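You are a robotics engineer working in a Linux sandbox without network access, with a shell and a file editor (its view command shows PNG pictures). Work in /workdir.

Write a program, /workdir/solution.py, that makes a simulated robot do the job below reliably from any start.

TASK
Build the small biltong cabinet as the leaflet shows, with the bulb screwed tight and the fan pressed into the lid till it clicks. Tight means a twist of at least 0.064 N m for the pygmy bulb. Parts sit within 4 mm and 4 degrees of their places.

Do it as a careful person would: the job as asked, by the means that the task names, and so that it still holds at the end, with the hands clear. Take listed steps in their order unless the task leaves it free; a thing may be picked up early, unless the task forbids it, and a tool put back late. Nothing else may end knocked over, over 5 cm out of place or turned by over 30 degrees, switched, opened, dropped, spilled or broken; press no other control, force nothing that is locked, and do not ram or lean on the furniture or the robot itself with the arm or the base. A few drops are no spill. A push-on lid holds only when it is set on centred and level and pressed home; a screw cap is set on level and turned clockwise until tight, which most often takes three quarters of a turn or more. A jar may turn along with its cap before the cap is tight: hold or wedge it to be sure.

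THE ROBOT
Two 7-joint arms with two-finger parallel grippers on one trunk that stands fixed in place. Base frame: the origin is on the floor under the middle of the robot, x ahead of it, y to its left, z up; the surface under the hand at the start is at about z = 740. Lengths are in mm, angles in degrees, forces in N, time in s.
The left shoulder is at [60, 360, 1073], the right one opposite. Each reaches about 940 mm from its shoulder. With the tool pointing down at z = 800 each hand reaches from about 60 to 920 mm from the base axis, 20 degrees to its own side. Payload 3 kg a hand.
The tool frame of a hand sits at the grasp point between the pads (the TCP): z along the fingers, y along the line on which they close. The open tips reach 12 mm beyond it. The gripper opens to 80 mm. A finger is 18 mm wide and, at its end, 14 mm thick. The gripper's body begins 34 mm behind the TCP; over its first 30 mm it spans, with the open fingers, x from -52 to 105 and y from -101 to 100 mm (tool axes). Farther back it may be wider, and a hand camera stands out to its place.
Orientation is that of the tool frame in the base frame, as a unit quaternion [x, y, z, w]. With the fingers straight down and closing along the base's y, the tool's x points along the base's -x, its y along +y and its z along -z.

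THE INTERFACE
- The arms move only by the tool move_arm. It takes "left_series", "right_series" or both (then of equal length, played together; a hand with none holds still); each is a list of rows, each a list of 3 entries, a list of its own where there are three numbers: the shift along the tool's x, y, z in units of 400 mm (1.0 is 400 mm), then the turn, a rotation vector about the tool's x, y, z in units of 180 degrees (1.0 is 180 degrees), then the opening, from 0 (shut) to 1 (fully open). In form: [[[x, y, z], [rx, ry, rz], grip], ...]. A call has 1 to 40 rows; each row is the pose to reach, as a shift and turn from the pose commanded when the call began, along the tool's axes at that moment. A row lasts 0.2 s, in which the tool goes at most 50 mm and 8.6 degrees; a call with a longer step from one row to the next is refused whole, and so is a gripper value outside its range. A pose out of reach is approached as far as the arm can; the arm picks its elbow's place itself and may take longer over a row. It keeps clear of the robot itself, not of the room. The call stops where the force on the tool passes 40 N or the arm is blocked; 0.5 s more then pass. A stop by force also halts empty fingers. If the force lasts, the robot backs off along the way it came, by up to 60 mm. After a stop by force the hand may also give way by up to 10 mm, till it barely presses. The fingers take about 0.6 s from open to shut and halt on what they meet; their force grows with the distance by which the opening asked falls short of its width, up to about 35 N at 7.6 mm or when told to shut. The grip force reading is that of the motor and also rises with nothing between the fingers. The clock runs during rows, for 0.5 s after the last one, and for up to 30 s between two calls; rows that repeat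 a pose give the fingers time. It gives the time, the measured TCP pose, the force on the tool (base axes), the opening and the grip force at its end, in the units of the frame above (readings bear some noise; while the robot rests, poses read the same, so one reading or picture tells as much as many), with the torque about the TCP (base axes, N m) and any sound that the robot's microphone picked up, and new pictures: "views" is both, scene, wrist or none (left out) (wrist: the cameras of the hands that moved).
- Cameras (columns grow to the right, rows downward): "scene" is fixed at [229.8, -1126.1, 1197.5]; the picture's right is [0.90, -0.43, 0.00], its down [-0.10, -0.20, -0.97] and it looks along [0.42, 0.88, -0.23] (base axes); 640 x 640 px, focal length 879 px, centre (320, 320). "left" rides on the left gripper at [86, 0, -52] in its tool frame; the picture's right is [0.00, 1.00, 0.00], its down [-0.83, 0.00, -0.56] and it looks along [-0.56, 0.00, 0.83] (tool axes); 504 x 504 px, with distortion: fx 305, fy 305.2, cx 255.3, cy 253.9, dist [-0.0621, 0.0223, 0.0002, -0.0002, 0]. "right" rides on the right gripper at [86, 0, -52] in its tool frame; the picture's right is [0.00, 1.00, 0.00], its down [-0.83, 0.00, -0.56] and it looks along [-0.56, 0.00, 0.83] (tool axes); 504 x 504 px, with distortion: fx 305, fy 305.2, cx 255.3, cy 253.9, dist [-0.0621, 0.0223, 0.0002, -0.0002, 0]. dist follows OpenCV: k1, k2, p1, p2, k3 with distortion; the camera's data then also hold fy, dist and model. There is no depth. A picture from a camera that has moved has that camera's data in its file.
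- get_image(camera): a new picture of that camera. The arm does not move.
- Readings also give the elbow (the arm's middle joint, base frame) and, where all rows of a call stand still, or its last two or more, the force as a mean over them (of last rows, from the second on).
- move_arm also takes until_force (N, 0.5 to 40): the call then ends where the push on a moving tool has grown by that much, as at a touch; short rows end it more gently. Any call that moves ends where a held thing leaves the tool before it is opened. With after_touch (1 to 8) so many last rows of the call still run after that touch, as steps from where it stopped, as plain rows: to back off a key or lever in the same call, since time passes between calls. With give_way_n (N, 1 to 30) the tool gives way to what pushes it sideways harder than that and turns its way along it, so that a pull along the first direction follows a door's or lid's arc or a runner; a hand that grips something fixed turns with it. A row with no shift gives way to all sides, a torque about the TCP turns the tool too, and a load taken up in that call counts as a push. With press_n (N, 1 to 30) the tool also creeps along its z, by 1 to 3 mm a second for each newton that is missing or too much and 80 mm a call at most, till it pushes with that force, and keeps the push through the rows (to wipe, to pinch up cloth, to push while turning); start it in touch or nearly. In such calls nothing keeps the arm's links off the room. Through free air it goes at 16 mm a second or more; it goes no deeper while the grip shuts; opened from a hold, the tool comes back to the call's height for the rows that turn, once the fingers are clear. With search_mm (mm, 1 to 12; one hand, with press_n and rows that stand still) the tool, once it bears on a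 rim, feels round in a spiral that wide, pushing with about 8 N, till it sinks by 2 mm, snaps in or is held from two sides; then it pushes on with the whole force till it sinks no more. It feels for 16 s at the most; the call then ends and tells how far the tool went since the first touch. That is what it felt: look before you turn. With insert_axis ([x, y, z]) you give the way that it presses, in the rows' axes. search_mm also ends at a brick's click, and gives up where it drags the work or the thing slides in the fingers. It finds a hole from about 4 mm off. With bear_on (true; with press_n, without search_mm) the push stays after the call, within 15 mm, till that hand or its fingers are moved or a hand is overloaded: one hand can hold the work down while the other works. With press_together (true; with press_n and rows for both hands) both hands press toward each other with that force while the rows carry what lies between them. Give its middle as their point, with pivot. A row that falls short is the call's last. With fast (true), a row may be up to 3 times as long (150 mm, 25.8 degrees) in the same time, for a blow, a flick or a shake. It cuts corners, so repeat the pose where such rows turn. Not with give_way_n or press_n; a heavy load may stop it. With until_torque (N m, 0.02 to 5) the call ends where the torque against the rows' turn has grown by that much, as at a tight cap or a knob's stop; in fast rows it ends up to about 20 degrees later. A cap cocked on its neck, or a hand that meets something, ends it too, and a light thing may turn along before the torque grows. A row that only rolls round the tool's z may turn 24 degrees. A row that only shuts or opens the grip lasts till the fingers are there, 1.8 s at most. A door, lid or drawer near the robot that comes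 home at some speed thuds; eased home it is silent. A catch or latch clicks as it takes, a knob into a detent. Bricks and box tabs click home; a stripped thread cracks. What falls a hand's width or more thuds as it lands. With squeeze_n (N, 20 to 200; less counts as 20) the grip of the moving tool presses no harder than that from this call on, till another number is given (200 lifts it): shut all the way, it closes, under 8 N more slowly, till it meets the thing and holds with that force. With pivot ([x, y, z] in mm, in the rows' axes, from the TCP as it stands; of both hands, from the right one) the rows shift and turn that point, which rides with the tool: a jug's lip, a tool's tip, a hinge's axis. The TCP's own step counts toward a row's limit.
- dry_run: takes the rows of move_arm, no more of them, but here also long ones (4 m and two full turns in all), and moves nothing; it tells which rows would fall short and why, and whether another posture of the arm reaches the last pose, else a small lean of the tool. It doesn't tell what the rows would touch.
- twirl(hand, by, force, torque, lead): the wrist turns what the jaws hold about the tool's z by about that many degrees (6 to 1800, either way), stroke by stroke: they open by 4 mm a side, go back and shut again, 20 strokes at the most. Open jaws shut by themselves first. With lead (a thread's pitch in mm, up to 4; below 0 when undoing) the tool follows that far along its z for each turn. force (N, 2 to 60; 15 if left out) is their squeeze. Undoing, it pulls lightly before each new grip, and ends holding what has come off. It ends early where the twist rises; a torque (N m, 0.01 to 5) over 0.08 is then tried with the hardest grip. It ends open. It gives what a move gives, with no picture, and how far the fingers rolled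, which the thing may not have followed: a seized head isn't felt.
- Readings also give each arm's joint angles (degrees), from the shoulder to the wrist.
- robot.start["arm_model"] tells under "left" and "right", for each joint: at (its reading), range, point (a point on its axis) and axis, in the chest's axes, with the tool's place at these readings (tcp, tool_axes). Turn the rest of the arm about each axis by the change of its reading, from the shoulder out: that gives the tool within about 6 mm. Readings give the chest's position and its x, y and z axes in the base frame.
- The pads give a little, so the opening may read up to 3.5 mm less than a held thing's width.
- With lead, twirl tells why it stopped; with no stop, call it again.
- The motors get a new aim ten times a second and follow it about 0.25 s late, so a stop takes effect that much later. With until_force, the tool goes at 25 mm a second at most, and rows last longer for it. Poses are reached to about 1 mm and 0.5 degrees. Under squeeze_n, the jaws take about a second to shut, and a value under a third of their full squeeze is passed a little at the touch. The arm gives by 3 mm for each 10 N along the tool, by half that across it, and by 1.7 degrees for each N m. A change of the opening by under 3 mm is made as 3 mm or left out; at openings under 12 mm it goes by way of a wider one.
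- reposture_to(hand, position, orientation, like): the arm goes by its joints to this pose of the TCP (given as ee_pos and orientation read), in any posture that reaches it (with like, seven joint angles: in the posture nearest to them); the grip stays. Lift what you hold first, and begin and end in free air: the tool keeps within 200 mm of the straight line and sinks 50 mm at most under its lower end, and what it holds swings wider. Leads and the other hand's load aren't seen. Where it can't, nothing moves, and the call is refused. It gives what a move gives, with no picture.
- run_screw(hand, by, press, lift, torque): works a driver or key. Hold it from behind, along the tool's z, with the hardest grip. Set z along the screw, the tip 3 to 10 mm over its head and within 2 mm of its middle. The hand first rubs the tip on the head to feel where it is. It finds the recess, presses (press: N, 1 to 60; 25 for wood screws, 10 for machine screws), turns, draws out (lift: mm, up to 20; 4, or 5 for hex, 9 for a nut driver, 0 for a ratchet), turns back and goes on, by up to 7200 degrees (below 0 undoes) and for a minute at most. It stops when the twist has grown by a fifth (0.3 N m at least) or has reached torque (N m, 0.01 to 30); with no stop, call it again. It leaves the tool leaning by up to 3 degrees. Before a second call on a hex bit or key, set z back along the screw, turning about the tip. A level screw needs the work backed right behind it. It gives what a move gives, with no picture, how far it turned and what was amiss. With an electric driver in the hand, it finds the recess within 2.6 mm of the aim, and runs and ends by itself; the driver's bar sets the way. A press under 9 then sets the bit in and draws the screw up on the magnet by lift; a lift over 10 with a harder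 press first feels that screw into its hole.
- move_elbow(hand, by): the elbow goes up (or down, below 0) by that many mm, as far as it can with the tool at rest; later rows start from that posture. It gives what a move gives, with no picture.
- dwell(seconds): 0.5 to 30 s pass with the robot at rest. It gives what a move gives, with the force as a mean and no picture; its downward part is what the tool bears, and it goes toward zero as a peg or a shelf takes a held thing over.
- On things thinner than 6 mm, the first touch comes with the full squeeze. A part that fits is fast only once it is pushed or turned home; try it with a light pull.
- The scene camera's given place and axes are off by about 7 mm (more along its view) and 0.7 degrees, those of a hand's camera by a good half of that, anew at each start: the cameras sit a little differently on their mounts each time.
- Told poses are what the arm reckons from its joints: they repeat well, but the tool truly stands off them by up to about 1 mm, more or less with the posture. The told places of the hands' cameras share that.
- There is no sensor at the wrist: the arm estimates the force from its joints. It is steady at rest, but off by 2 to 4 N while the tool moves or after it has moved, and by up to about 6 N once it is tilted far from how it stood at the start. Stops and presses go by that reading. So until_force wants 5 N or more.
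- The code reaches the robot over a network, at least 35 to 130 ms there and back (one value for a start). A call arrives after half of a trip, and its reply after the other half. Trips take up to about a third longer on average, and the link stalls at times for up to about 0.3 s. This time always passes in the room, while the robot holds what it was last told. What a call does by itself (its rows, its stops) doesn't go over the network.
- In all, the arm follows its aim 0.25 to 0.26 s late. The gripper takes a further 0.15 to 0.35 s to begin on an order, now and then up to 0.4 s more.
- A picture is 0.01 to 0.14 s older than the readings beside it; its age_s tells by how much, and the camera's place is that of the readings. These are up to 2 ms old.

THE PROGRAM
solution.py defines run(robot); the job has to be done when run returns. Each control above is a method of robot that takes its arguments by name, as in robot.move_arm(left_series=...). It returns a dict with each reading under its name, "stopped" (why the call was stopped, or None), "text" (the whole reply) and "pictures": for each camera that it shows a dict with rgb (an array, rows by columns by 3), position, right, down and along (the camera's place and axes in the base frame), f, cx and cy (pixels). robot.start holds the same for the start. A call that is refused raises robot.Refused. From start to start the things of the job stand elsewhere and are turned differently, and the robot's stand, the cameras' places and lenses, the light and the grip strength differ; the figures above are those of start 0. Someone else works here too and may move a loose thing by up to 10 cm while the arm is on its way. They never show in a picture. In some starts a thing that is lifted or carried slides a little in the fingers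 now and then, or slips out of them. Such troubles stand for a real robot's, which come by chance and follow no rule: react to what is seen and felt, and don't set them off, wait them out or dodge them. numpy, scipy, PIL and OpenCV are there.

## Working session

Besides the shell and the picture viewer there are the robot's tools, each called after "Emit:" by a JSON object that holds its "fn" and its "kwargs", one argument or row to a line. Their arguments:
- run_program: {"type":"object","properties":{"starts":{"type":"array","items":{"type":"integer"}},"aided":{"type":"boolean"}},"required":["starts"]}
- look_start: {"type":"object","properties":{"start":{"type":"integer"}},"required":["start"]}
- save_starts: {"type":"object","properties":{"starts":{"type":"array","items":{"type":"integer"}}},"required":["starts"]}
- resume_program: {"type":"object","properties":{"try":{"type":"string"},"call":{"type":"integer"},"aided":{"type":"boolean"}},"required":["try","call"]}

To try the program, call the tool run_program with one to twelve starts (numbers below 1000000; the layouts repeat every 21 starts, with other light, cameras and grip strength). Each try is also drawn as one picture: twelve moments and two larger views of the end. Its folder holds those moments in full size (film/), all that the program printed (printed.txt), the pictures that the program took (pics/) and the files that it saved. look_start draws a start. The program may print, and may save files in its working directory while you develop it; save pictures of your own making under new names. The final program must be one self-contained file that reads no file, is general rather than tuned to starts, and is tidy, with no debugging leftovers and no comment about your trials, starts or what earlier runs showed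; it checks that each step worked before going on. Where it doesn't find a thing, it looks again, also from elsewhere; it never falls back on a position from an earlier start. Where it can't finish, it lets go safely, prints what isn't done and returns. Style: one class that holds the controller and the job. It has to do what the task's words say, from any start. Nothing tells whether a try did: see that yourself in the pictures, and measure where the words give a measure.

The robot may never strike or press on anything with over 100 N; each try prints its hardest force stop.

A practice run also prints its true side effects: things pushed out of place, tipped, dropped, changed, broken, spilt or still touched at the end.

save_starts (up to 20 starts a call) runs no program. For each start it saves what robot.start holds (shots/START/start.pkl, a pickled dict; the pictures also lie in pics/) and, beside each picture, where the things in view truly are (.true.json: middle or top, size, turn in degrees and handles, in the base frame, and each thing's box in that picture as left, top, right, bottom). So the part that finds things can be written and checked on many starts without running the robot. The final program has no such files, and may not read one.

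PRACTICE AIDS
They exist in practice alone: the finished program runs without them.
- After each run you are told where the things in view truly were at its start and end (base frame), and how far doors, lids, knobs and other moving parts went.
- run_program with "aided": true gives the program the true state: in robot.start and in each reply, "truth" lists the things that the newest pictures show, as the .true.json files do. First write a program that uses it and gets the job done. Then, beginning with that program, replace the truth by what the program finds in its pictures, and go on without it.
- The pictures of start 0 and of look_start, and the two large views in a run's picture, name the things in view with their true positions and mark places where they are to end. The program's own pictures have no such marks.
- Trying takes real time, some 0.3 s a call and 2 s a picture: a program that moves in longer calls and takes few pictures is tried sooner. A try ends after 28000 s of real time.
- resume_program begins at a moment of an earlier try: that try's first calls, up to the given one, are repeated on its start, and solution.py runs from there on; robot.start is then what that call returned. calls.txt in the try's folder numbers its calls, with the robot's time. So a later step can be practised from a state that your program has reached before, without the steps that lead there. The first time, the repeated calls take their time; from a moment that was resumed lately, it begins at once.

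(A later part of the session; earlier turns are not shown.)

```bash
cd /workdir && cat src/4_motion.py
```

```text
    # ------------------------------------------------------------------ moving

    def read(self, reply):
        for hand in SHOULDER:
            turn = Rotation.from_quat(reply[hand + "_orientation"]).as_rotvec(degrees=True)
            self.tool[hand] = self.frame(reply[hand + "_ee_pos"], turn)
            self.width[hand], self.joints[hand] = reply[hand + "_gripper_width"], reply[hand + "_joint angles"]
        self.sounds += str(reply.get("heard", ""))
        return reply

    def call(self, control, **arguments):
        """One call to the robot. A load that has left the fingers ends the step."""
        try:
            reply = self.read(getattr(self.robot, control)(**arguments))
        except self.robot.Refused as refusal:
            raise RuntimeError(f"a move was refused: {refusal}") from refusal
        load = self.load
        if load and ("left the tool" in str(reply["stopped"]) or self.width[load.hand] < 0.6 * load.part.jaws[0]):
            self.lost[load.part.name], self.load = self.load_pose(), None
            self.set_jaws(load.hand, load.part.jaws[1])
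            raise RuntimeError(f"the {load.part.name} slipped out of the fingers")
        return reply

    def attitude(self, heading, pitch=0, roll=0):
        """Fingers down with the camera looking along the heading, then leant about the tool's y and x."""
        return (self.frame(turn=(0, 0, heading)) @ FINGERS_DOWN
                @ self.frame(turn=(0, -pitch, 0)) @ self.frame(turn=(roll, 0, 0)))

    @staticmethod
    def bearing(hand, pose):
        x, y, _ = pose[:3, 3] - SHOULDER[hand]
        return np.degrees(np.arctan2(y, x))

    def lean_of(self, pose):
        """The turn about the base's x and y that takes fingers pointing down to those of a tool pose."""
        return self.unit(np.array([pose[1, 2], -pose[0, 2]])) * np.degrees(np.arccos(min(1, -pose[2, 2])))

    def split(self, hand, pose):
        """A tool pose as position, lean and heading; the heading is counted from the middle of the wrist's range."""
        lean, middle = self.lean_of(pose), self.bearing(hand, pose) + ROLL_MIDDLE[hand]
        heading = middle + self.wrapped(self.yaw_of(self.frame(turn=(*-lean, 0)) @ pose @ FINGERS_DOWN) - middle)
        return np.r_[pose[:3, 3], lean, heading]

    def path(self, hand, goal, step, eased=False):
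        """Poses from here to the goal, turning the way round that the wrist allows."""
        start = self.split(hand, self.tool[hand])
        change = self.split(hand, goal) - start
        count = int(max(norm(change[:3]) / step, (norm(change[3:5]) + abs(change[5])) / 8)) + 1
        strides = np.r_[1 / 3, 2 / 3, np.ones(max(count - 2, 0)), 2 / 3, 1 / 3] if eased else np.ones(count)
        states = start + np.outer(np.cumsum(strides) / strides.sum(), change)
        return [self.frame(state[:3], (*state[3:5], 0)) @ self.attitude(state[5]) for state in states]

    def rows(self, hand, poses):
        shifts, grip = inv(self.tool[hand]) @ np.array(poses), self.opening[hand] / 80
        return {hand + "_series": [[(shift[:3, 3] / 400).tolist(), (self.turn_of(shift) / 180).tolist(), grip]
                                   for shift in shifts]}

    def play(self, hand, poses, **options):
        return self.call("move_arm", **self.rows(hand, poses), **options)

    def move(self, hand, goal, step, **options):
        """Go straight to the goal, in as many calls as it takes. Tells whether the arm was stopped."""
        for _ in range(8):
            poses = self.path(hand, goal, step, eased=not options)
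            turning = norm(self.split(hand, goal)[3:] - self.split(hand, self.tool[hand])[3:]) > 140
            batch = poses[:18 if turning else 40]
            stopped = bool(self.play(hand, batch, **options)["stopped"])
            if stopped or len(batch) == len(poses):
                break
        return stopped

    def go(self, hand, goal, step=PACE):
        """A move through free air, seen through to its end. A load is carried gently."""
        step = min(step, CARRYING_PACE) if self.holds(hand) else step
        for _ in range(3):
            miss = inv(self.tool[hand]) @ goal
            if norm(miss[:3, 3]) < 2.5 and norm(self.turn_of(miss)) < 1.2:
                return
            if self.move(hand, goal, step):
                raise RuntimeError("the hand met something on its way")
        if norm(self.tool[hand][:3, 3] - goal[:3, 3]) > 10:
            raise RuntimeError("the hand doesn't get there")

    def set_jaws(self, hand, opening, **options):
        self.opening[hand] = opening
        self.play(hand, [self.tool[hand]] * 3, **options)

    def overreach(self, hand, pose):
        """How far a tool pose lies beyond the arm's reach; below zero within it."""
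        wrist = self.apply(pose, (0, 0, -207)) - SHOULDER[hand]
        along = wrist @ pose[:3, 2]
        return np.hypot(along, norm(wrist - along * pose[:3, 2]) - 88) - REACH

    def wrist(self, hand, pose):
        """The wrist's frame at a tool pose: level, with x pointing away from the shoulder."""
        flange = pose @ self.frame((0, 0, -207))
        outward, lean = self.frame(turn=(0, 0, self.bearing(hand, flange))), self.frame(turn=(*self.lean_of(pose), 0))
        return self.frame(flange[:3, 3] - 88 * (lean @ outward)[:3, 0]) @ outward

    def backbend(self, hand, pose):
        """How far the hand is bent outwards from the line of the forearm, which it can be by little."""
        wrist = self.wrist(hand, pose)
        back, _, up = self.apply(inv(wrist), SHOULDER[hand])
        span, pointing = np.hypot(back, up), wrist[:3, :3].T @ pose[:3, 2]
        elbow = np.arccos(np.clip((FOREARM ** 2 + span ** 2 - UPPER_ARM ** 2) / (2 * FOREARM * span), -1, 1))
        return np.degrees(np.arctan2(up, -back) + elbow + np.arcsin(pointing[0])) - 78

    def in_reach(self, hand, pose):
        """The pose, drawn towards the shoulder as far as the arm needs."""
        inward = self.frame(2 * self.unit((SHOULDER[hand] - pose[:3, 3]) * (1, 1, 0)))
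        for _ in range(200):
            if self.overreach(hand, pose) > 0:
                pose = inward @ pose
        return pose

    def strain(self, hand, pose, heading):
        """How awkward a tool pose is for the arm, given the best heading; infinite if it is out of range."""
        state, beyond = self.split(hand, pose), self.overreach(hand, pose)
        roll = state[5] - self.bearing(hand, pose)
        if beyond > 4 or abs(roll - ROLL_MIDDLE[hand]) > 150:
            return np.inf
        cramp = np.clip(self.backbend(hand, pose), 0, 30)
        return 0.1 * abs(self.wrapped(roll - heading)) + 0.5 * norm(state[3:5]) + max(0, beyond + 14) + cramp

    def body_boxes(self, hand, pose):
        """The room that the gripper's body, its camera, the wrist and the forearm take, in the frame of the tool."""
        forearm = self.wrist(hand, pose) @ self.frame(turn=(0, 15, 0)) @ self.box((-200, -160, -60), (55, 85, 60))
        return [self.box((-52, -101, -280), (45, 101, -34)), self.box((45, -45, -280), (105, 45, -34)),
                self.box((-65, -65, -280), (65, 65, -100)), inv(pose) @ forearm]

    def finger_box(self, opening):
        return self.box((-10, -opening / 2 - 15, -34), (10, opening / 2 + 15, 12))

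    def obstacles(self, things):
        """Points that fill these things and line the table's edge."""
        edge = np.linspace((TABLE_EDGE, WORKSPACE[1][0], TABLE), (TABLE_EDGE, WORKSPACE[1][1], TABLE), 100)
        return np.concatenate([edge] + [self.apply(pose, thing.bulk) for thing, pose in things])

    def clearance(self, pose, boxes, points):
        """The least distance from boxes that ride with the tool to the points and to the table."""
        table, gaps = self.box((TABLE_EDGE, -2000, 0), (2000, 2000, TABLE)), []
        for box in pose @ np.array(boxes):
            corners = self.apply(box, CORNERS)
            near = ((points > corners.min(0) - 40) & (points < corners.max(0) + 40)).all(1)
            gaps += [self.outside(table, corners).min(), self.outside(box, points[near]).min(initial=40)]
        return min(gaps)

    def room(self, hand, pose, points, *boxes):
        """The clearance of a hand's body at a pose, and of further boxes that ride with it."""
        return self.clearance(pose, self.body_boxes(hand, pose) + list(boxes), points)

    def cross(self, hand, goal, floor):
        """Go to over the goal in level stretches, no higher over the floor than the things on the way demand."""
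        tip, sag = (self.load.held @ self.load.part.box, 12) if self.holds(hand) else (self.finger_box(80), 0)
        points = self.obstacles(self.things() + self.racks)
        poses = [self.raised(pose, -pose[2, 3]) for pose in [self.tool[hand], *self.path(hand, goal, 20)]]
        needs = np.full(len(poses), float(floor))
        for k, pose in enumerate(poses):
            while self.room(hand, self.raised(pose, needs[k] - sag), points, tip) < 20:
                needs[k] += 12
        needs = np.minimum(np.maximum.accumulate(needs), np.maximum.accumulate(needs[::-1])[::-1])
        levels = np.maximum(needs[:-1], needs[1:])
        for level, stretch in groupby(range(len(levels)), levels.__getitem__):
            stretch = list(stretch)
            for pose in (poses[stretch[0]], poses[stretch[-1] + 1]):
                self.go(hand, self.in_reach(hand, self.raised(pose, level)))

    def holds(self, hand):
        return bool(self.load) and self.load.hand == hand

    def unwind(self, hand):
        """Rise, and take the first posture again if the arm has wound its upper joints against each other."""
        if np.abs(self.joints[hand][0:3:2]).max() > WOUND and not self.holds(hand):
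            state = self.split(hand, self.tool[hand])
            aloft = self.frame((*state[:2], PARKED[hand][2] + 30)) @ self.attitude(state[5])
            self.move(hand, self.in_reach(hand, aloft), 30)
            self.call("reposture_to", hand=hand, position=list(PARKED[hand]), like=list(self.first_posture[hand]),
                      orientation=Rotation.from_matrix(FINGERS_DOWN[:3, :3]).as_quat().tolist())

    def fly(self, hand, goal):
        """Carry a load low, and an empty hand high. A steep lean is taken up and given up aloft, on the spot."""
        if norm(self.lean_of(self.tool[hand])) < 55:
            self.unwind(hand)
        states = np.array([self.split(hand, pose) for pose in (self.tool[hand], goal)])
        floor = states[:, 2].min() if self.holds(hand) else max(TRAVEL_HEIGHT, *states[:, 2])
        for x, y, _, *lean, heading in states:
            if norm(lean) > 55 and norm((states[1] - states[0])[3:5]) > 30:
                floor = TRAVEL_HEIGHT
                self.cross(hand, self.frame((x, y, floor)) @ self.attitude(heading), floor)
        self.cross(hand, goal, floor)
        self.go(hand, self.in_reach(hand, goal))

    def park(self, hand):
        if norm(self.tool[hand][:3, 3] - PARKED[hand]) > 20:
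            self.fly(hand, self.frame(PARKED[hand]) @ self.attitude(0))

    def travel(self, hand, goal):
        self.park("left" if hand == "right" else "right")
        self.fly(hand, goal)

    def aimed(self, hand, target, distance, attitude):
        """The tool pose from which the camera looks at the target."""
        ahead = self.apply(attitude @ self.mounts[hand][0], (0, 0, distance))
        return self.in_reach(hand, self.frame(target - ahead) @ attitude)

    def view_from(self, hand, target, distance, turn):
        """A picture of the target from one side, and from further off where the hand has no room."""
        attitude = self.attitude(self.bearing(hand, self.frame(target)) + turn)
        points = self.obstacles(self.things())
        while self.room(hand, self.aimed(hand, target, distance, attitude), points, self.finger_box(80)) < 30:
            distance += 15
        self.travel(hand, self.aimed(hand, target, distance, attitude))
        return self.look(hand)

    def can_follow(self, hand, poses):
        """Whether the arm, as it reckons itself, gets through these poses from where it is."""
        return "every row is in reach" in self.robot.dry_run(**self.rows(hand, poses))["text"]
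```

```bash
cd /workdir && sed -n 1,430p src/5_job.py
```

```text
    # ------------------------------------------------------------------ finding the parts

    def missing(self, part):
        """How many of a kind are neither built in nor known to lie somewhere."""
        needed = sum(name == part.name for name, _, _ in STEPS) or 1
        return needed - sum(other is part for other, _ in self.loose + self.built)

    def scan(self, views, parts):
        """Note the missing parts that the pictures show where nothing else is known to be, the surest first."""
        hits = []
        for view, part in product(views, filter(self.missing, parts)):
            for pose, quality in self.search(view, part, TABLE + part.rest, self.missing(part)):
                if quality > part.sure - 0.15:
                    second = max((self.quality([other], part, pose) for other in views if other is not view), default=0)
                    hits.append((quality + 0.8 * second - part.sure, view, part, pose))
        for _, view, part, pose in sorted(hits, key=lambda hit: -hit[0]):
            if self.missing(part) and self.is_vacant(part, pose):
                pose, quality = self.fit_resting(view, part, pose, 12, 2)
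                if quality * self.prominence(view, part, pose) > part.sure and self.is_vacant(part, pose):
                    self.loose.append((part, pose))

    def is_vacant(self, part, pose, touching=False):
        """Whether a part at a pose keeps clear of all known things, or at least does no more than touch them."""
        shrink, margin, share = (0.4, -1, 0.3) if touching else (0, 6, 0.1)
        bulk = self.apply(pose, part.bulk + shrink * (part.box[:3, 3] - part.bulk))
        inside = [self.outside(at @ other.box, bulk) < max(margin, 7 - min(other.size[:2]))
                  for other, at in self.things()]
        return np.mean(inside + [bulk[:, 2] < TABLE - 10], axis=1).max() < share

    def sweep(self, stations):
        views = []
        for hand, position, heading, pitch in stations:
            self.travel(hand, self.frame(position) @ self.attitude(heading, pitch))
            views.append(self.look(hand))
        return views

    def survey(self):
        """Sweep over the table, from other sides each time, till no part is missing."""
        parts = [self.parts[name] for name in HANDLING]
        for stations in SWEEPS:
            if any(self.missing(part) for part in parts):
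                self.scan(self.sweep(stations), parts)
        self.racks = [(part.rack, pose) for part, pose in self.loose if part.rack]

    def views_round(self, target, distance):
        hand = "left" if target[1] > 60 else "right"
        self.opening[hand] = 80
        return [self.view_from(hand, target, distance, turn) for turn in (-70, 0, 70)]

    def lookouts(self, part):
        """Pictures in which to search for a stray part, and the height at which: about where it was last, on top of the
        cabinet, and all over the table."""
        last = self.lost.get(part.name)
        places = [] if last is None else [((*self.centre(part, last)[:2], TABLE + 30), TABLE)]
        if not self.missing_in_cabinet("post"):
            top = self.apply(self.cabinet, (0, 0, self.parts["frame"].top))
            overhead = self.cabinet @ self.box((-80, -105, 150), (80, 105, 500))
            above = last is not None and self.outside(overhead, last[:3, 3]) < 0
            places.insert(0 if above else 1, (top, top[2]))
        for target, floor in places:
            yield self.views_round(target, 340 if floor == TABLE else 260), floor
        for stations in SWEEPS:
            yield self.sweep(stations), TABLE

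    def recover(self, part):
        """Find a part that has gone astray, however it lies. A doubtful find counts only once there is no clear one."""
        clear = min(part.sure + 0.06, 0.58)
        finds = [(clear - 0.03, None)]
        for guess in self.sightings(part):
            finds.append(self.confirm(part, guess))
            if finds[-1][0] > clear:
                break
        pose = max(finds, key=lambda find: find[0])[1]
        if pose is None:
            raise LookupError(f"no {part.name} is to be seen")
        self.loose.append((part, self.settled(part, pose)))
        self.lost.pop(part.name, None)

    def sightings(self, part):
        """Poses at which a stray part may be, the likeliest few from each lookout."""
        last, tried = self.lost.get(part.name), []
        for views, floor in self.lookouts(part):
            for view in views:
                view.mask = self.unexplained(view)
            standing = [pose for view in views for pose, _ in self.search(view, part, floor + part.rest)[:1]]
            hits = [self.fit_free(views, part, pose) for pose in standing + [last] * (last is not None)]
            hits = sorted(hits + self.search_fallen(views, part, floor), key=lambda hit: -hit[1])
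            finds = (pose for pose, quality in hits if quality > 0.25 and self.is_new_find(part, pose, tried))
            for guess in islice(finds, 3):
                tried.append(guess)
                yield guess

    def is_new_find(self, part, pose, tried):
        middle = self.centre(part, pose)
        return (middle[0] < WORKSPACE[0][1] + 20 and self.is_vacant(part, pose, touching=True)
                and all(norm(middle - self.centre(part, other)) > 8 for other in tried))

    def confirm(self, part, guess):
        """Look closely at what may be the part, this or another way round: how well it is borne out, and its pose."""
        views = self.views_round(self.centre(part, guess), 160 + part.radii.max())
        lookalikes = {"clear panel": [(0, 90, 0)] * 2, "post": [(0, 0, 45)]}.get(part.name, [])
        turns = [(0, 0, 0), (0, 180, 0)] * 2 + lookalikes
        fits = [self.fit_free(views, part, guess @ self.turned(part, turn)) for turn in turns]
        pose, _ = max(fits, key=lambda fit: fit[1] + self.right_way_round(views, part, fit[0]))
        return max(quality for _, quality in fits) * self.is_vacant(part, pose, touching=True), pose

    def right_way_round(self, views, part, pose):
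        """What speaks for a pose, beside its outline: upright is likelier, and the shield's mouth looks dark."""
        merit, ends = 0.02 * pose[2, 2], ((0, -1), (72, 1)) if part.name == "shield" else ()
        for view, (height, outward) in product(views, ends):
            pixels = self.project(view, self.apply(pose, self.circle(10, height)[:, 0]))
            facing = outward * self.unit(self.apply(inv(pose), view.camera[:3, 3]) - (0, 0, height))[2]
            if facing > 0.25 and self.in_picture(view, pixels).all():
                columns, rows = pixels.astype(int).T
                merit += outward * np.clip(np.median(view.rgb[rows, columns]) / np.median(view.rgb) - 0.5, -0.2, 0.2)
        return merit

    def settled(self, part, pose):
        """A measured pose, made true in its rack, or level and set on the table, where it is nearly so."""
        for home in (home for rack, home in self.racks if rack is part.rack):
            home = home @ self.frame(self.apply(inv(home), self.centre(part, pose)) * (part.size[0] > 50, 0, 0))
            if self.outside(home @ part.box, self.apply(pose, part.bulk)).max() < 12:
                return home
        poses = [pose @ end for end in part.ends]
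        if part.name == "rod" or not part.symmetry:
            poses = [pose @ self.frame(turn=np.eye(3)[0 if part.symmetry else 2] * turn) for turn in range(360)]
        pose = max(poses, key=lambda pose: pose[2, 2] + pose[2, 1] * (not part.symmetry))
        axis = np.abs(pose[2, :3]).argmax()
        tilt = np.degrees(np.cross(np.eye(3)[axis] * np.sign(pose[2, axis]), pose[2, :3]))
        if norm(tilt) < 4:
            pose = pose @ self.turned(part, tilt)
        gap = self.apply(pose, part.bulk)[:, 2].min() - TABLE
        return self.raised(pose, -gap * (gap < 3.5))

    def landmark(self):
        """What shows best of the cabinet as far as it is built, and its place in it."""
        places = {part.name: place for part, place in self.built}
        if "lid" in places:
            return self.parts["lid"], places["lid"]
        return self.parts["base" if self.missing_in_cabinet("post") else "frame"], np.eye(4)

    def missing_in_cabinet(self, name):
        return sum(step[0] == name for step in STEPS) - sum(part.name == name for part, _ in self.built)

    def see_cabinet(self, view):
        """Measure anew where the cabinet stands. Tells whether the picture shows it about where it was."""
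        part, place = self.landmark()
        pose, quality = self.fit_resting(view, part, self.cabinet @ place, 7, 3)
        if quality > 0.8 * part.sure:
            self.cabinet = pose @ inv(place)
        return quality > 0.8 * part.sure

    def find_cabinet(self, hand):
        """Look at the cabinet from above, from several sides if need be, and search for it if it was moved."""
        part, place = self.landmark()
        for turn in (0, 50, -50):
            view = self.view_from(hand, self.apply(self.cabinet @ place, (0, 0, part.top)), 250, turn)
            if self.see_cabinet(view):
                return
            built, self.built = self.built, []
            hits = self.search(view, part, (self.cabinet @ place)[2, 3])
            self.built = built
            for pose, quality in hits[:1]:
                if quality > part.sure:
                    self.cabinet = self.nearest_turn(part, pose, self.cabinet @ place) @ inv(place)
                    return
        raise RuntimeError("the cabinet is not to be seen")

    def nearest_turn(self, part, pose, wanted):
        """Of the poses that look the same, the one that is turned most like the wanted one."""
        turn = self.yaw_of(inv(pose) @ wanted)
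        return pose @ self.frame(turn=(0, 0, turn - self.wrapped(turn, part.symmetry or 1e-3)))

    def calibrate(self, hand):
        """Find how a camera truly sits on its mount, from views of the base and of the hand's own pads."""
        base, views = self.parts["base"], []
        self.opening[hand] = 80
        self.find_cabinet(hand)
        for distance, heading, pitch, roll in CALIBRATION_VIEWS:
            attitude = self.attitude(self.bearing(hand, self.cabinet) + heading, pitch, roll)
            pose = self.aimed(hand, self.apply(self.cabinet, (0, 0, base.top)), distance, attitude)
            if self.room(hand, pose, self.obstacles(self.things())) > 30:
                self.go(hand, pose)
                views.append(self.look(hand))
        spread = np.array([10, 10, 2, 0, 0, 3, 8, 8, 8, 1.5, 1.5, 1.5])
        shape = self.moved(self.cabinet, base.shape)
        sights = [(view, shape, self.screens(view, base, self.cabinet), True) for view in views]
        x = self.refine(sights, self.cabinet, spread, (8, 5, 3, 2), np.zeros(12))
        sights += [(view, self.moved(view.tool, self.pad_borders(hand)), [], False) for view in views[:4]]
        x = self.refine(sights, self.cabinet, spread, (6, 4, 3, 2, 1.5), x)
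        pose, rough = self.cabinet @ self.frame(x[:3], x[3:6]), self.mount_error[hand]
        self.mount_error[hand] = rough @ self.frame(x[6:9], x[9:])
        if min(self.quality([view], base, pose) for view in views) < PLAUSIBLE:
            self.mount_error[hand] = rough
            raise RuntimeError("the pictures of the base disagree")
        self.cabinet = pose

    # ------------------------------------------------------------------ picking up and letting go

    def grips(self, part, stray):
        """How a part may be gripped: the spot, the hand as it comes and once the part has yielded, the jaws, a cost."""
        (offset, height, _), (axis, most), (width, opening, _) = part.grip, part.lean, part.jaws
        for lean in np.linspace(-most, most, 2 * (most // 3) + 1):
            pitch, roll = lean * axis, lean * (1 - axis)
            coming = self.attitude(0, pitch, roll)
            yield (-offset, 0, height), coming, self.attitude(0, pitch), opening, 2 * abs(roll), False
        twists = np.unique(np.outer((-1, 0, 1), part.yielding), axis=0)
        spots = part.spare_spots if stray else []
        for spot, pitch, twist, skew in product(spots, range(-150, 151, 10), twists, (0, -SKEW, SKEW)):
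            coming = self.frame(turn=twist) @ self.attitude(0, pitch) @ self.frame(turn=(0, 0, skew))
            cost = 0.6 * abs(pitch + 10) + 0.2 * norm(np.subtract(spot, part.spare_spots[0])) + norm(twist) + abs(skew)
            opening = min(80, width + 9 + 0.25 * norm(twist) + 0.55 * abs(skew))
            yield spot, coming, self.attitude(0, pitch), opening, 20 + cost, True

    def grasps(self, part, pose):
        """The ways to take a part that are within an arm's range, each with its cost."""
        rounds = [self.frame(turn=(0, 0, heading)) for heading in range(0, 360, part.grip[2])]
        floor = pose[2, 3] + part.top + 4 if part.name in BOSSES else TABLE + 0.5
        for spot, coming, shut, opening, cost, spare in self.grips(part, not self.is_laid_out(part, pose)):
            fingers = self.apply(self.finger_box(opening), CORNERS)
            for end, pivot in product(part.ends, rounds @ self.frame(spot)):
                tool = pose @ end @ pivot @ coming
                if tool[2, 2] > (-0.4 if spare else 0.1):
                    continue
                depth = floor - self.apply(tool, fingers)[:, 2].min()
                back = max(4 * spare, depth / -tool[2, 2] if tool[2, 2] < -0.4 else 0)
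                if back > 9.5:
                    continue
                back = self.frame((0, 0, -back))
                for hand in SHOULDER:
                    foreign = 8 * part.hands.index(hand) if hand in part.hands else 15 if spare else 150
                    strain = self.strain(hand, tool @ back, part.heading)
                    if strain < np.inf:
                        yield SimpleNamespace(part=part, hand=hand, tool=end @ pivot @ coming @ back, opening=opening,
                                              held=inv(pivot @ shut @ back), pivot=inv(shut @ back), spare=spare,
                                              cost=cost + foreign + strain)

    def choose_grasp(self, part, pose):
        """The easiest way to take a part that keeps clear of the other things; None if there is none."""
        others, racks, own = (self.obstacles(things) for things in (self.things(), self.racks, [(part, pose)]))
        best = SimpleNamespace(cost=1e3)
        for way in sorted(self.grasps(part, pose), key=lambda way: way.cost):
            tool, fingers = pose @ way.tool, self.finger_box(way.opening)
            if way.cost > best.cost:
                break
            gap = self.outside(tool @ fingers, others).min() + 1
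            for points, allowance in ((own, 4), (others, -3)):
                gap = min(gap, self.room(way.hand, tool, points) + allowance) if gap > 0 else gap
            if gap > 0:
                in_rack = max(0, -self.room(way.hand, tool, racks, fingers))
                way.cost += 2 * max(0, 15 - gap) + 60 * (gap < 4) + 8 * in_rack
                if way.cost < best.cost and (self.is_laid_out(part, pose) or self.gets_to(way.hand, tool)):
                    best = way
        return best if best.cost < 1e3 else None

    def gets_to(self, hand, tool):
        """Whether the arm can come down from aloft to a leaning tool pose."""
        state = self.split(hand, tool)
        if norm(state[3:5]) < 25:
            return True
        aloft = self.in_reach(hand, self.frame((*state[:2], TRAVEL_HEIGHT)) @ self.attitude(state[5]))
        return self.can_follow(hand, self.path(hand, aloft, 100)[::-4][::-1] + [tool @ self.frame((0, 0, -45)), tool])

    def standoff(self, part):
        """How far from its grasp the hand stands to see a part whole."""
        return max(part.top - part.grip[1], 0) + 55 + 0.5 * norm(part.size[:2])

    def next_loose(self, part):
        """The pose of the loose part of a kind to take next: a stray one first, and else the nearest."""
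        if part.name in self.lost or not any(other is part for other, _ in self.loose):
            self.recover(part)
        ranks = {k: (self.is_laid_out(part, pose), norm(pose[:3, 3] - SHOULDER[part.hands[0]]))
                 for k, (other, pose) in enumerate(self.loose) if other is part}
        return self.loose.pop(min(ranks, key=ranks.get))[1]

    def is_laid_out(self, part, pose):
        return self.is_upright(pose) and abs(pose[2, 3] - TABLE - part.rest) < 4

    def see_loose(self, view, part, pose):
        """Measure a loose part closely. From afar, a post's turn can hardly be told; nor edge on, a panel's end."""
        turns = (0, 12, -12, 24, -24, 36, -36) if part.name == "post" else [0]
        shift = (2.5 if "panel" in part.name else 15, 15)
        fits = [self.fit_resting(view, part, pose @ self.frame(turn=(0, 0, turn)), shift, 7) for turn in turns]
        return max(fits, key=lambda fit: fit[1])

    def fetch(self, part):
        """Get a part into a hand the way it is fitted, standing it up or drawing it out first if it has fallen."""
        for _ in range(16):
            confirmed = part.name in self.lost
            pose = self.lost[part.name] = self.next_loose(part)
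            way, middle = self.choose_grasp(part, pose), self.centre(part, pose)
            if not way and not confirmed:
                continue
            wedged = norm(middle - self.missed) < 5 and not self.is_laid_out(part, pose)
            self.missed = np.zeros(3)
            if (wedged or not way) and self.slide_out(part, pose):
                continue
            if not way:
                raise LookupError(f"the {part.name} can't be reached")
            self.missed = middle
            if self.pick(way, pose):
                self.missed = np.zeros(3)
                if not way.spare:
                    return
                self.free_hands()
        raise LookupError(f"the {part.name} can't be taken")

    def pick(self, way, pose):
        """Pick up a part, looking before the hand goes down and again before it shuts. Tells whether it is held."""
        hand, part, stands = way.hand, way.part, self.is_upright(pose)
        (width, _, squeeze), self.opening[hand] = part.jaws, way.opening
        back = way.tool @ self.frame((0, 0, -self.standoff(part) if stands else -45))
        self.travel(hand, pose @ back)
        if stands:
            view, expected = self.look(hand), pose
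            pose, quality = self.see_loose(view, part, expected)
            if quality < 0.7 * part.sure:
                return self.look_again(view, part)
            self.racks = [(rack, pose if home is expected else home) for rack, home in self.racks]
            if norm(self.turn_of(inv(expected) @ pose)) > 8:
                self.loose.append((part, pose))
                del self.lost[part.name]
                return False
            self.go(hand, self.in_reach(hand, pose @ back))
        if self.close_in(way, pose):
            self.set_jaws(hand, 0, squeeze_n=squeeze)
            if abs(self.width[hand] - width) < 3:
                self.load, way.true_grip, way.origin = way, way.held, pose if stands and not way.spare else None
                if not self.move(hand, self.raised(self.tool[hand], 40), CARRYING_PACE):
                    del self.lost[part.name]
                    return True
                self.load = None
            self.set_jaws(hand, way.opening)
        self.go(hand, self.in_reach(hand, pose @ back), 20)
        return False

    def look_again(self, view, part):
        """A part that is not where it was may stand elsewhere in the same picture."""
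        known = len(self.loose)
        self.scan([view] * (part.rest == 0), [part])
        if len(self.loose) > known:
            del self.lost[part.name]
        return False

    def way_out(self, part, pose):
        """The level shift that brings a part furthest into the open and within reach; lengthwise if it could roll."""
        bulk, boxes = self.apply(pose, part.bulk), [at @ thing.box for thing, at in self.things() + self.racks]
        axis = pose[:2, 0 if part.name == "rod" else 2]
        rolls = (part.name == "rod" or not part.symmetry) and norm(axis) > 0.5
        merits = [(-np.inf, np.zeros(3))]
        for angle in np.arctan2(*axis[::-1]) + np.radians((-8, 0, 8, 172, 180, 188) if rolls else range(0, 360, 30)):
            shifts = np.outer(range(0, 91, 10), (np.cos(angle), np.sin(angle), 0))
            gaps = [min(moved[:, 0].min() - TABLE_EDGE, *(self.outside(box, moved).min() for box in boxes))
                    for moved in bulk + shifts[:, None]]
            for shift, gap in takewhile(lambda step: step[1] > min(gaps[0], 0) - 3, zip(shifts[1:], gaps[1:])):
                above = self.frame(bulk.mean(0) + shift) @ FINGERS_DOWN
                beyond = min(self.overreach(hand, above) for hand in SHOULDER)
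                merits.append((min(gap, 35) - max(0, beyond + 15) - 0.05 * norm(shift), shift))
        return max(merits, key=lambda merit: merit[0])[1]

    def drag_plan(self, part, pose):
        """The moves by which to draw a part out, and the spots where the fingertips may press on it, the best first.

        A shield that stands slides if it is drawn by the far side of its roof, and else tips over towards the hand.
        A panel goes to the clearing, and once it lies flat there, on to the table's edge."""
        middle = self.centre(part, pose)
        if "panel" not in part.name or abs(pose[2, 1]) < 0.5:
            way = self.way_out(part, pose)
            if part.name == "shield" and self.is_upright(pose):
                return [self.frame(0.75 * way)], middle + np.outer((-12, -6, 0, 8, 15, 22), self.unit(way))
            return [self.frame(way)], middle + np.outer((0, -0.6, 0.6), pose[:3, :3] @ max(part.box[:3, :3], key=norm))
        way = np.r_[CLEARING - middle[:2], 0]
        if middle[2] > TABLE + 5 or norm(way) > 95:
            spots = self.apply(pose, list(product((0, -30, 30), [0], (84, 50, 118, 20, 148))))
            return [self.frame(way * min(1, 160 / norm(way)))], spots
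        turn = self.wrapped(OVERHANG[1] - np.degrees(np.arctan2(pose[1, 2], pose[0, 2])), 360 / len(part.ends))
        stops = (CLEARING, 0), (CLEARING, turn), (OVERHANG[0], turn)
        return [self.frame((*place, middle[2]), (0, 0, turn)) @ self.frame(-middle) for place, turn in stops], [middle]

    def presses(self, part, spot):
        """Tool poses and openings that put fingertips on a spot. One finger of the open hand reaches furthest."""
        over, opening = self.frame(spot), 44 * ("panel" in part.name)
        for heading in range(0, 360, 10):
            for pitch in (0, -20, 20, 40):
                yield over @ self.attitude(heading, pitch) @ self.frame((0, 0, -12)), opening
            for roll in (-38, -30, 30, 38) if part.name == "shield" and spot[2] > TABLE + 65 else ():
                yield over @ self.attitude(heading, 0, roll) @ self.frame((0, np.copysign(40, roll), -12)), 80

    def slide_out(self, part, pose):
        """Draw a part that can't be gripped along under the fingertips. Tells whether the hand has room for that."""
        moves, spots = self.drag_plan(part, pose)
        bulk, options = self.apply(pose, part.bulk), []
        for spot, hand in product(spots, SHOULDER):
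            top = bulk[norm((bulk - spot)[:, :2], axis=1) < 10, 2].max(initial=spot[2])
            for tool, opening in self.presses(part, (*spot[:2], top)):
                tools = [tool] + [move @ tool for move in moves]
                aslant = abs(tool[:3, 1] @ pose[:3, 1]) * ("panel" in part.name)
                aside = norm(spot - spots[0]) * (10 if self.is_upright(pose) else 0.3)
                cost = sum(self.strain(hand, tool, 0) for tool in tools) + aside + 150 * aslant
                if cost < np.inf:
                    options.append((cost, hand, tools, opening))
        points = self.obstacles(self.things())
        for _, hand, tools, opening in sorted(options, key=lambda option: option[0]):
            if min(self.room(hand, tool, points) for tool in tools) > 8:
                self.opening[hand] = opening
                self.drag(hand, part, pose, tools)
                return True
        return False

    def drag(self, hand, part, pose, tools):
        """Press on a part at the first tool pose, or hook into it, and draw it along level through the others."""
        self.travel(hand, self.raised(tools[0], 25))
        touched = self.move(hand, self.raised(tools[0], -25), 2, until_force=6)
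        push = dict(press_n=10 if "panel" in part.name else 6) if touched else dict(until_force=8)
        start, flat = self.tool[hand], self.centre(part, pose)[2] < TABLE + 5
        for tool in tools[1:]:
            if self.move(hand, self.raised(tool, self.tool[hand][2, 3] - tool[2, 3]), 10 if flat else 2.5, **push):
                break
        if touched:
            self.lost[part.name] = self.tool[hand] @ inv(start) @ pose
        self.go(hand, self.raised(self.tool[hand], 40), 15)

    def close_in(self, way, pose):
        """Bring the open fingers round a part. Tells whether they got there and it still stands between them."""
        hand, part, grasp = way.hand, way.part, pose @ way.tool
        self.move(hand, grasp @ self.frame((0, 0, -max(part.top - part.grip[1], 0) - 22)), 5, until_force=8)
        self.move(hand, grasp, 4, until_force=8)
        if norm(self.tool[hand][:3, 3] - grasp[:3, 3]) > 4:
            return False
        if part.rest > 0:  # its rack holds it
```

```bash
cd /workdir && sed -n 431,850p src/5_job.py
```

```text
            return True
        view = self.look(hand)
        too_near = self.outline(view, self.shape_at(part, pose), view.gripper)[2] < 0.25
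        return too_near or self.fit_resting(view, part, pose, 4, 2)[1] > PLAUSIBLE

    def see_load(self, view):
        """Measure how the load lies in the fingers. The further it seems to have moved, the clearer that must be."""
        load, part, fits = self.load, self.load.part, []
        for guess, leeway, doubt in self.panel_guesses(view) if "panel" in part.name else self.slide_guesses(view):
            spread = np.array(part.play) * (1, 1, leeway, 1, leeway, 1)
            pose, quality = self.fit([view], part, guess, spread, view.tool @ load.pivot)
            fits.append((quality - doubt, pose))
        quality, pose = max(fits, key=lambda fit: fit[0])
        if quality > PLAUSIBLE:
            load.held = inv(view.tool) @ pose
        return quality > PLAUSIBLE

    def slide_guesses(self, view):
        """Where the load may have slid to, how loosely that is known, and how much it is doubted."""
        part = self.load.part
        if part.name == "post":  # only the upper ends of its sides tell
            halfway = self.raised(view.tool @ self.load.true_grip, -15)
            brim = (view, *self.outline(view, self.moved(halfway, part.shape[part.shape[:, 2, 2] < -0.9]), []))
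            slides = [self.frame((0, 0, shift)) for shift in np.arange(-19, 19, 0.5)]
            support = self.support([brim] if len(brim[1]) else [], part, 2, np.array(slides))
            if support.max() > 0.5:
                return [(slides[support.argmax()] @ halfway, 1.5, 0)]
        return [(self.raised(self.load_pose(), -slide), leeway, doubt)
                for slide, leeway, doubt in ((0, 1, 0), (5, 2.5, 0.05), (12, 2.5, 0.06), (19, 3.5, 0.07))
                if slide < part.bulk[:, 2].max() - part.grip[1] + 15]

    def panel_guesses(self, view):
        """Where a held panel may have slid or swung to. Seen edge on, only the taper of its long edges tells."""
        part, pose, pivot = self.load.part, self.load_pose(), view.tool @ self.load.pivot
        sights = [(view, self.moved(pose, part.shape[np.abs(part.shape[:, 2, 1]) > 0.9]), view.gripper, True)]
        slid, swung = np.r_[0, 0.5, 25, 0.2, 0, 0.3, np.zeros(6)], np.r_[0, 0.5, 4, 0.2, 15, 0.3, np.zeros(6)]
        guesses = [(pose, 1, 0)]
        for spread, k, least, starts in ((slid, 2, 2, (0, -12, -24)), (swung, 4, SWUNG, (0, -8, 8))):
            for start in starts:
                x = self.refine(sights, pivot, spread, (5, 4, 3, 2, 2, 1.5, 1.5), start * np.eye(12)[k])
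                if abs(x[k]) > least:
                    guess = pivot @ self.frame((0, 0, x[2]), (0, x[4], 0)) @ inv(pivot) @ pose
                    guesses.append((guess, 1, 0.03 * (abs(x[2]) > SLID) + 0.03 * (abs(x[4]) > SWUNG)))
        return guesses

    def has_shifted(self):
        """Whether the load was seen to slide or turn in the fingers since it was gripped."""
        shift = inv(self.load.pivot) @ self.load.held @ inv(self.load.true_grip) @ self.load.pivot
        return abs(shift[2, 3]) > SLID or norm(self.turn_of(shift)) > SWUNG

    def load_pose(self):
        return self.tool[self.load.hand] @ self.load.held

    def height_over(self, seat):
        return self.load_pose()[2, 3] - seat[2, 3]

    def sink(self, seat, height, force, step=1.5):
        """Lower the load to a height over its seat. Tells whether it touched something on the way."""
        hand, drop = self.load.hand, self.height_over(seat) - height
        return drop > 0 and self.move(hand, self.raised(self.tool[hand], -drop), step, until_force=force)

    def let_go(self):
        """Open, draw the fingers off, and rise to where the camera sees the part. Till then it counts as astray."""
        hand, part, sideways = self.load.hand, self.load.part, self.load.spare
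        self.lost[part.name], self.load = self.load_pose(), None
        self.set_jaws(hand, part.jaws[1])
        if sideways:
            self.go(hand, self.tool[hand] @ self.frame((0, 0, -part.size[1] - 15)), 12)
        self.go(hand, self.raised(self.tool[hand], 35), 12)
        self.go(hand, self.in_reach(hand, self.raised(self.tool[hand], self.standoff(part) - 35)))
        del self.lost[part.name]

    def lower_to(self, place):
        """Carry the load to a place and lower it till it rests. Tells whether it got all the way down."""
        load = self.load
        self.travel(load.hand, self.raised(place, 40) @ inv(load.held))
        self.see_load(self.look(load.hand))
        self.go(load.hand, self.raised(place, 40) @ inv(load.held), 15)
        for force in (7, 12):
            self.sink(place, 12, force, 4) or self.sink(place, -10, force)
            if self.height_over(place) < 12:
                return True
        return False

    def put_down(self, spot):
        """Stand the load at a spot of the table. Tells its pose."""
        place = self.easiest_turn(self.frame((*spot, TABLE)))
        if not self.lower_to(place):
            raise RuntimeError(f"something is in the way of the {self.load.part.name}")
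        self.let_go()
        return place

    def free_hands(self):
        """Put a load down: back where it stood, in its rack or socket, or on free table and as upright as may be."""
        if not self.load:
            return
        part, origin = self.load.part, self.load.origin
        homes = [pose for rack, pose in self.racks
                 if rack is part.rack and part.name != "post" and self.is_vacant(part, pose)]
        if part.name == "bulb":
            homes = [self.raised(self.cabinet, STEPS[0][1][2] + part.stop)]
        homes = homes if origin is None else [origin]
        place = self.easiest([turned for home in homes for turned in self.turns(home)])
        for tilt in part.tilts:
            place = self.easiest(*self.free_places(tilt)) if place is None else place
        if place is None:
            raise RuntimeError(f"there is no room for the {part.name}")
        stands = self.lower_to(place) and place[2, 2] > 0.99
        self.let_go()
        if stands:
            self.loose.append((part, place))
        else:
            self.lost[part.name] = place

    def free_places(self, tilt):
        """Poses of the load on free table, tilted so that the hand leans less, and what speaks against each."""
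        part, tool = self.load.part, inv(self.load.held)
        rests = [self.frame(turn=tool[:3, 1] * turn) for turn in (tilt, -tilt)]
        rest = min(rests, key=lambda rest: (rest @ tool)[2, 2])
        bulk = self.apply(rest, part.bulk)
        rest = self.frame((*-bulk.mean(0)[:2], TABLE - bulk[:, 2].min())) @ rest
        points = self.obstacles(self.things() + self.racks)
        places, costs = [], []
        for spot in np.mgrid[575:900:30, -240:660:30, :1].reshape(3, -1).T:
            gap = norm((points - spot)[:, :2], axis=1).min() - np.ptp(bulk[:, :2], axis=0).max() / 2
            far = self.overreach(part.hands[0], self.frame(spot + (0, 0, TABLE + part.grip[1])) @ FINGERS_DOWN) > -15
            for yaw in range(0, 360, 20) if gap > 12 else ():
                places.append(self.frame(spot, (0, 0, yaw)) @ rest)
                costs.append(0.03 * norm((spot - self.load_pose()[:3, 3])[:2]) + max(0, 50 - gap) + 60 * far)
        return places, costs

    def easiest(self, places, costs=0):
        """Of the places for the load, the one that suits the arm best; None if it has no room or reach at any."""
        load, points = self.load, self.obstacles(self.things() + self.racks)
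        tools = [place @ inv(load.held) for place in places]
        costs = np.add([self.strain(load.hand, tool, load.part.heading) for tool in tools], costs)
        roomy = (k for k in np.argsort(costs) if costs[k] < np.inf and self.room(load.hand, tools[k], points) > 4)
        return next((places[k] for k in islice(roomy, 80) if self.gets_to(load.hand, self.raised(tools[k], -20))), None)

    def turns(self, place):
        """The ways round in which the load fits a place."""
        return [place @ self.frame(turn=(0, 0, turn)) for turn in range(0, 360, self.load.part.symmetry or 10)]

    def easiest_turn(self, place):
        easiest = self.easiest(self.turns(place))
        if easiest is None:
            raise RuntimeError(f"the {self.load.part.name} can't be brought to its place as it is held")
        return easiest

    # ------------------------------------------------------------------ fitting a part

    def between_supports(self, view, part, seat):
        """A seat, corrected by where the two posts or panels that take the part's ends truly stand."""
        kind, support = ("end panel", "end panel") if part.name == "rod" else ("post", "post top")
        poses = [pose for other, pose in self.things() if other.name == kind]
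        poses = sorted(poses, key=lambda pose: norm(pose[:2, 3] - seat[:2, 3]))[:2]
        shifts = []
        for pose in poses:
            found, quality = self.fit([view], self.parts[support], pose, (2, 2, 0, 0, 0, 0))
            shifts.append((found - pose)[:3, 3] * (quality > 0.8 * self.parts[support].sure))
        span = poses[1][:3, 3] - poses[0][:3, 3]
        turn = np.degrees(np.cross(span, shifts[1] - shifts[0])[2] / (span @ span))
        return self.frame(np.mean(shifts, axis=0)) @ seat @ self.frame(turn=(0, 0, turn))

    def inspect(self, place):
        """Carry the load to where the camera sees both it and the cabinet; measure both, and tell the seat."""
        load = self.load
        outward, up = load.part.overlook
        if "panel" in load.part.name:  # it rises where it is, well away from the table's edge
            climb = max(0, up - self.height_over(self.cabinet @ place))
            self.go(load.hand, self.raised(self.tool[load.hand], climb))
        for _ in range(3):
            aside = self.frame(outward * self.unit(place[:3, 3] * (1, 1, 0)) + (0, 0, up))
            self.travel(load.hand, self.cabinet @ aside @ place @ inv(load.held))
            view = self.look(load.hand)
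            if not self.see_load(view) and load.part.name == "bulb":
                raise RuntimeError("the bulb is askew in the fingers")
            if load.part.name == "lid":
                return self.cabinet @ place
            if self.see_cabinet(view):
                if load.part.name in ("end panel", "clear panel", "rod"):
                    return self.between_supports(view, load.part, self.cabinet @ place)
                return self.cabinet @ place
            self.find_cabinet(load.hand)
        raise RuntimeError("the cabinet is hidden")

    def line_up(self, seat):
        """Bring the load true over its seat. Each correction ends going down, as the insertion will."""
        hand, part = self.load.hand, self.load.part
        over = self.raised(seat, part.rim + HOVER)
        self.go(hand, self.raised(over, max(0, self.height_over(over))) @ inv(self.load.held))
        self.go(hand, self.raised(over, 3) @ inv(self.load.held), 20)
        ends = np.array([(-1, 0, 0), (1, 0, 0)]) * part.size[0] * (part.symmetry > 0)
        for attempt in range(6):
            pose = self.load_pose()
            turn = self.turn_of(over @ inv(pose))
            if attempt and np.abs(self.apply(over, ends) - self.apply(pose, ends))[:, :2].max() < part.tolerance:
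                return
            turn *= np.abs(turn) > (0.35, 0.35, 0.1 if part.symmetry else 5)
            goal = self.frame(over[:3, 3], turn) @ self.frame(-pose[:3, 3]) @ self.tool[hand]
            self.play(hand, [self.raised(goal, height) for height in (6, 10, 7, 4, 2, 0)])

    def engages(self, seat):
        """Lower the load past the rim of its seat. Tells whether it went in."""
        load, part, is_panel = self.load, self.load.part, "panel" in self.load.part.name
        depth = 9 if is_panel else max(6, 0.55 * (part.rim - part.stop))
        touched = self.sink(seat, part.rim - depth, 7)
        over = self.height_over(seat) - part.rim
        caught = over > 3.5 - depth
        if touched and caught:  # the touch tells better than the eye how low it hangs in the fingers
            load.held = inv(self.tool[load.hand]) @ self.raised(self.load_pose(), -over)
        if is_panel and not caught:  # caught by one corner, it gives way without a push
            before = load.held
            self.see_load(self.look(load.hand))
            caught = norm(self.turn_of(inv(before) @ load.held)) > SWUNG
            load.held = load.held if caught else before
        return not caught

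    def slides_home(self, seat):
        """Lower an engaged load, with more force where it sticks. Tells whether it came to rest in its seat."""
        part = self.load.part
        for force in (8, 12, 18):
            touched = self.sink(seat, part.stop + 12, force, 4) or self.sink(seat, part.stop - 15, force)
            if self.height_over(seat) < part.stop + 3.5:
                return touched
        return self.height_over(seat) < part.rim / 2

    def approach(self, seat):
        """Carry the load towards its seat by the way on which a fall would do the least harm."""
        load, route = self.load, []
        if "panel" in load.part.name and load.origin is not None:
            lengthwise = seat if load.part.name == "clear panel" else self.load_pose()  # so it can't roll off the edge
            route = zip(LANE, (self.load_pose(), lengthwise))
        elif load.part.name == "post" and self.missing_in_cabinet("post") == len(SOCKETS):
            route = [(BYPASS, seat)]
        elif load.part.name == "rod":  # crosswise, it bridges the cabinet
            crosswise = self.easiest_turn(self.raised(seat, 50) @ self.frame(turn=(0, 0, 90)))
            route = [(RAMP, crosswise), (self.cabinet[:2, 3], crosswise)]
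        for spot, pose in route:
            goal = self.frame((*spot, TABLE), self.turn_of(pose)) @ inv(load.held)
            self.cross(load.hand, goal, self.tool[load.hand][2, 3])

    def square_up(self):
        """Stand a panel on the table between loosened fingers and grip it anew: then it is level, at a known height."""
        load, hand, part = self.load, self.load.hand, self.load.part
        place = self.frame((*STAND, TABLE), (0, 0, self.yaw_of(self.load_pose())))
        self.lower_to(place)
        self.load = None
        self.set_jaws(hand, 12)
        self.move(hand, place @ inv(load.true_grip), 5)
        self.set_jaws(hand, 0)
        self.load, load.held = load, inv(self.tool[hand]) @ place
        self.go(hand, self.raised(self.tool[hand], 55))
        view = self.look(hand)
        pose, quality = self.fit([view], part, self.load_pose(), (12, 0.5, 1.5, 0.2, 0, 0.3))
        load.held = load.true_grip = inv(view.tool) @ pose if quality > PLAUSIBLE else load.held

    def set_in(self, place):
        """Set the load into its place, aiming anew and a little aside after each miss. Tells the seat."""
        hand, part, is_panel = self.load.hand, self.load.part, "panel" in self.load.part.name
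        place = inv(self.cabinet) @ self.easiest_turn(self.cabinet @ place)
        self.approach(self.cabinet @ place)
        if is_panel:
            self.see_load(self.look(hand))
        for attempt, aside in enumerate(ASIDES):
            in_doubt = attempt % 3 == 0 if attempt else self.load.origin is None
            if is_panel and (in_doubt or self.has_shifted()):
                self.square_up()
            seat = self.inspect(place)
            if is_panel and self.has_shifted():
                continue
            self.line_up(seat @ self.frame(1.5 * part.tolerance * np.array((*aside, 0))))
            if self.engages(seat) and self.slides_home(seat):
                return seat
            self.go(hand, self.raised(self.tool[hand], part.rim + 15 - self.height_over(seat)), 10)
        raise RuntimeError(f"the {part.name} doesn't go in")

    def screw_tight(self):
        """Turn the bulb in till a twist well over the one asked for no longer moves it."""
        load = self.load
        self.play(load.hand, [self.tool[load.hand]] * 3, press_n=6)
        self.load, tight = None, 0
        for _ in range(6):
            reply = self.call("twirl", hand=load.hand, by=90 if tight else 720, force=15, torque=0.15, lead=2.8)
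            tight = tight + 1 if "rose to the torque" in reply["text"] else 0
            if tight == 2 or "on nothing" in reply["text"]:
                break
        self.load = load
        return tight == 2

    def press_till_click(self, seat):
        for force in (14, 22, 30):
            if not self.clicked():
                self.sink(seat, -14, force)

    def clicked(self):
        return "snap" in self.sounds or "click" in self.sounds

    def press_from_above(self, hand, part, pose, force):
        """Push a part that stands in its place down with the shut fingertips."""
        self.set_jaws(hand, 0)
        heading = self.split(hand, self.tool[hand])[5]
        above = self.frame(self.apply(pose, (0, 0, part.top + 22))) @ self.attitude(heading)
        self.fly(hand, self.raised(above, 20))
        self.move(hand, self.raised(above, -32), 1.5, until_force=force)
        self.go(hand, self.in_reach(hand, self.raised(above, self.standoff(part) - 30)), 20)
        self.set_jaws(hand, part.jaws[1])

    def examine(self, hand, part, seat):
        """Look at a part that was let go, from more sides if it seems amiss: its pose, and how far off that is."""
        fits, place = [], inv(self.cabinet) @ seat
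        for turn in (0, 60, -60):
            view = self.view_from(hand, self.apply(seat, (0, 0, part.top)), 250, turn) if turn else self.look(hand)
            if turn and part.name != "lid" and self.see_cabinet(view):
                seat = self.cabinet @ place
            pose, quality = self.fit([view], part, seat, (3, 3, 10, 1, 1, 3))
            offset = norm(self.apply(pose, part.bulk) - self.apply(seat, part.bulk), axis=1).mean()
            if quality > max(PLAUSIBLE, 0.6 * part.sure):
                if offset < 4:
                    return pose, offset
                fits.append((quality, pose, offset))
        if not fits:
            self.lost[part.name] = seat
            raise RuntimeError(f"the {part.name} is not where it was put")
        return max(fits, key=lambda fit: fit[0])[1:]

    def install(self, part, place):
        """One of the leaflet's steps, checked by eye."""
        if part.name == "lid":
            self.find_cabinet(part.hands[0])
        self.fetch(part)
        hand, self.sounds = self.load.hand, ""
        seat = self.set_in(place)
        fast = True
        if part.name == "bulb":
            fast = self.screw_tight()
        if part.name == "fan":
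            self.press_till_click(seat)
        self.let_go()
        if part.name == "fan":
            if not self.clicked():
                self.press_from_above(hand, part, seat, 30)
            fast = self.clicked()
        pose, offset = self.examine(hand, part, seat)
        if offset > 4 and part.top > 100:
            self.press_from_above(hand, part, pose, 15)
            pose, offset = self.examine(hand, part, seat)
        if offset > 4 or not fast:
            self.loose.append((part, pose))
            raise RuntimeError(f"the {part.name} doesn't sit right")
        self.built.append((part, place))

    # ------------------------------------------------------------------ the job

    def clear_site(self, margin):
        """Put the fan aside if it lies within so much of the cabinet's site."""
        fan, site = self.parts["fan"], self.frame((*SITE, TABLE)) @ self.parts["base"].box
        if all(self.outside(site, pose[:3, 3]) < margin for part, pose in self.loose if part is fan):
            self.fetch(fan)
            self.loose.append((fan, self.put_down(SIDING)))

    def place_base(self):
        """Bring the base to the site, or back to it if someone has moved it."""
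        base = self.parts["base"]
        if self.built:
            if norm(self.cabinet[:2, 3] - SITE) < 12 and abs(self.wrapped(self.yaw_of(self.cabinet), 180)) < 8:
                return
            self.loose.append((self.built.pop()[0], self.cabinet))
        self.fetch(base)
        self.cabinet = self.nearest_turn(base, self.put_down(SITE), np.eye(4))
        self.built.append((base, np.eye(4)))

    def attempt(self, action, *arguments):
        """Carry out a step; after a setback, start it afresh."""
        for remaining in reversed(range(7)):
            try:
                self.free_hands()
                return action(*arguments)
            except RuntimeError as setback:
                print(f"Setback: {setback}.")
                if not remaining:
                    raise

    def withdraw(self):
        """Leave the hands empty and clear of the work, whatever has gone wrong."""
        for _ in range(3):
            try:
                self.free_hands()
                for hand in SHOULDER:
                    self.park(hand)
                return
            except RuntimeError as setback:
                print(f"Setback: {setback}.")
                if self.load:
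                    self.move(self.load.hand, self.raised(self.tool[self.load.hand], -200), 4, until_force=7)
                    self.let_go()

    def build(self):
        try:
            self.survey()
            self.attempt(self.clear_site, 40)
            self.attempt(self.place_base)
            for hand in SHOULDER:
                self.attempt(self.calibrate, hand)
                self.attempt(self.place_base)
            for name, position, turn in STEPS:
                if name == "shield":
                    self.attempt(self.clear_site, 150)  # the hand needs that much room from here on
                self.attempt(self.install, self.parts[name], self.frame(position, (0, 0, turn)))
            print("The cabinet is built.")
        except (RuntimeError, LookupError) as setback:
            left = (["base"] + [name for name, _, _ in STEPS])[len(self.built):]
            print(f"Stopped, as {setback}. Not done: {', '.join(left)}.")
        self.withdraw()


def run(robot):
    CabinetBuilder(robot).build()
```

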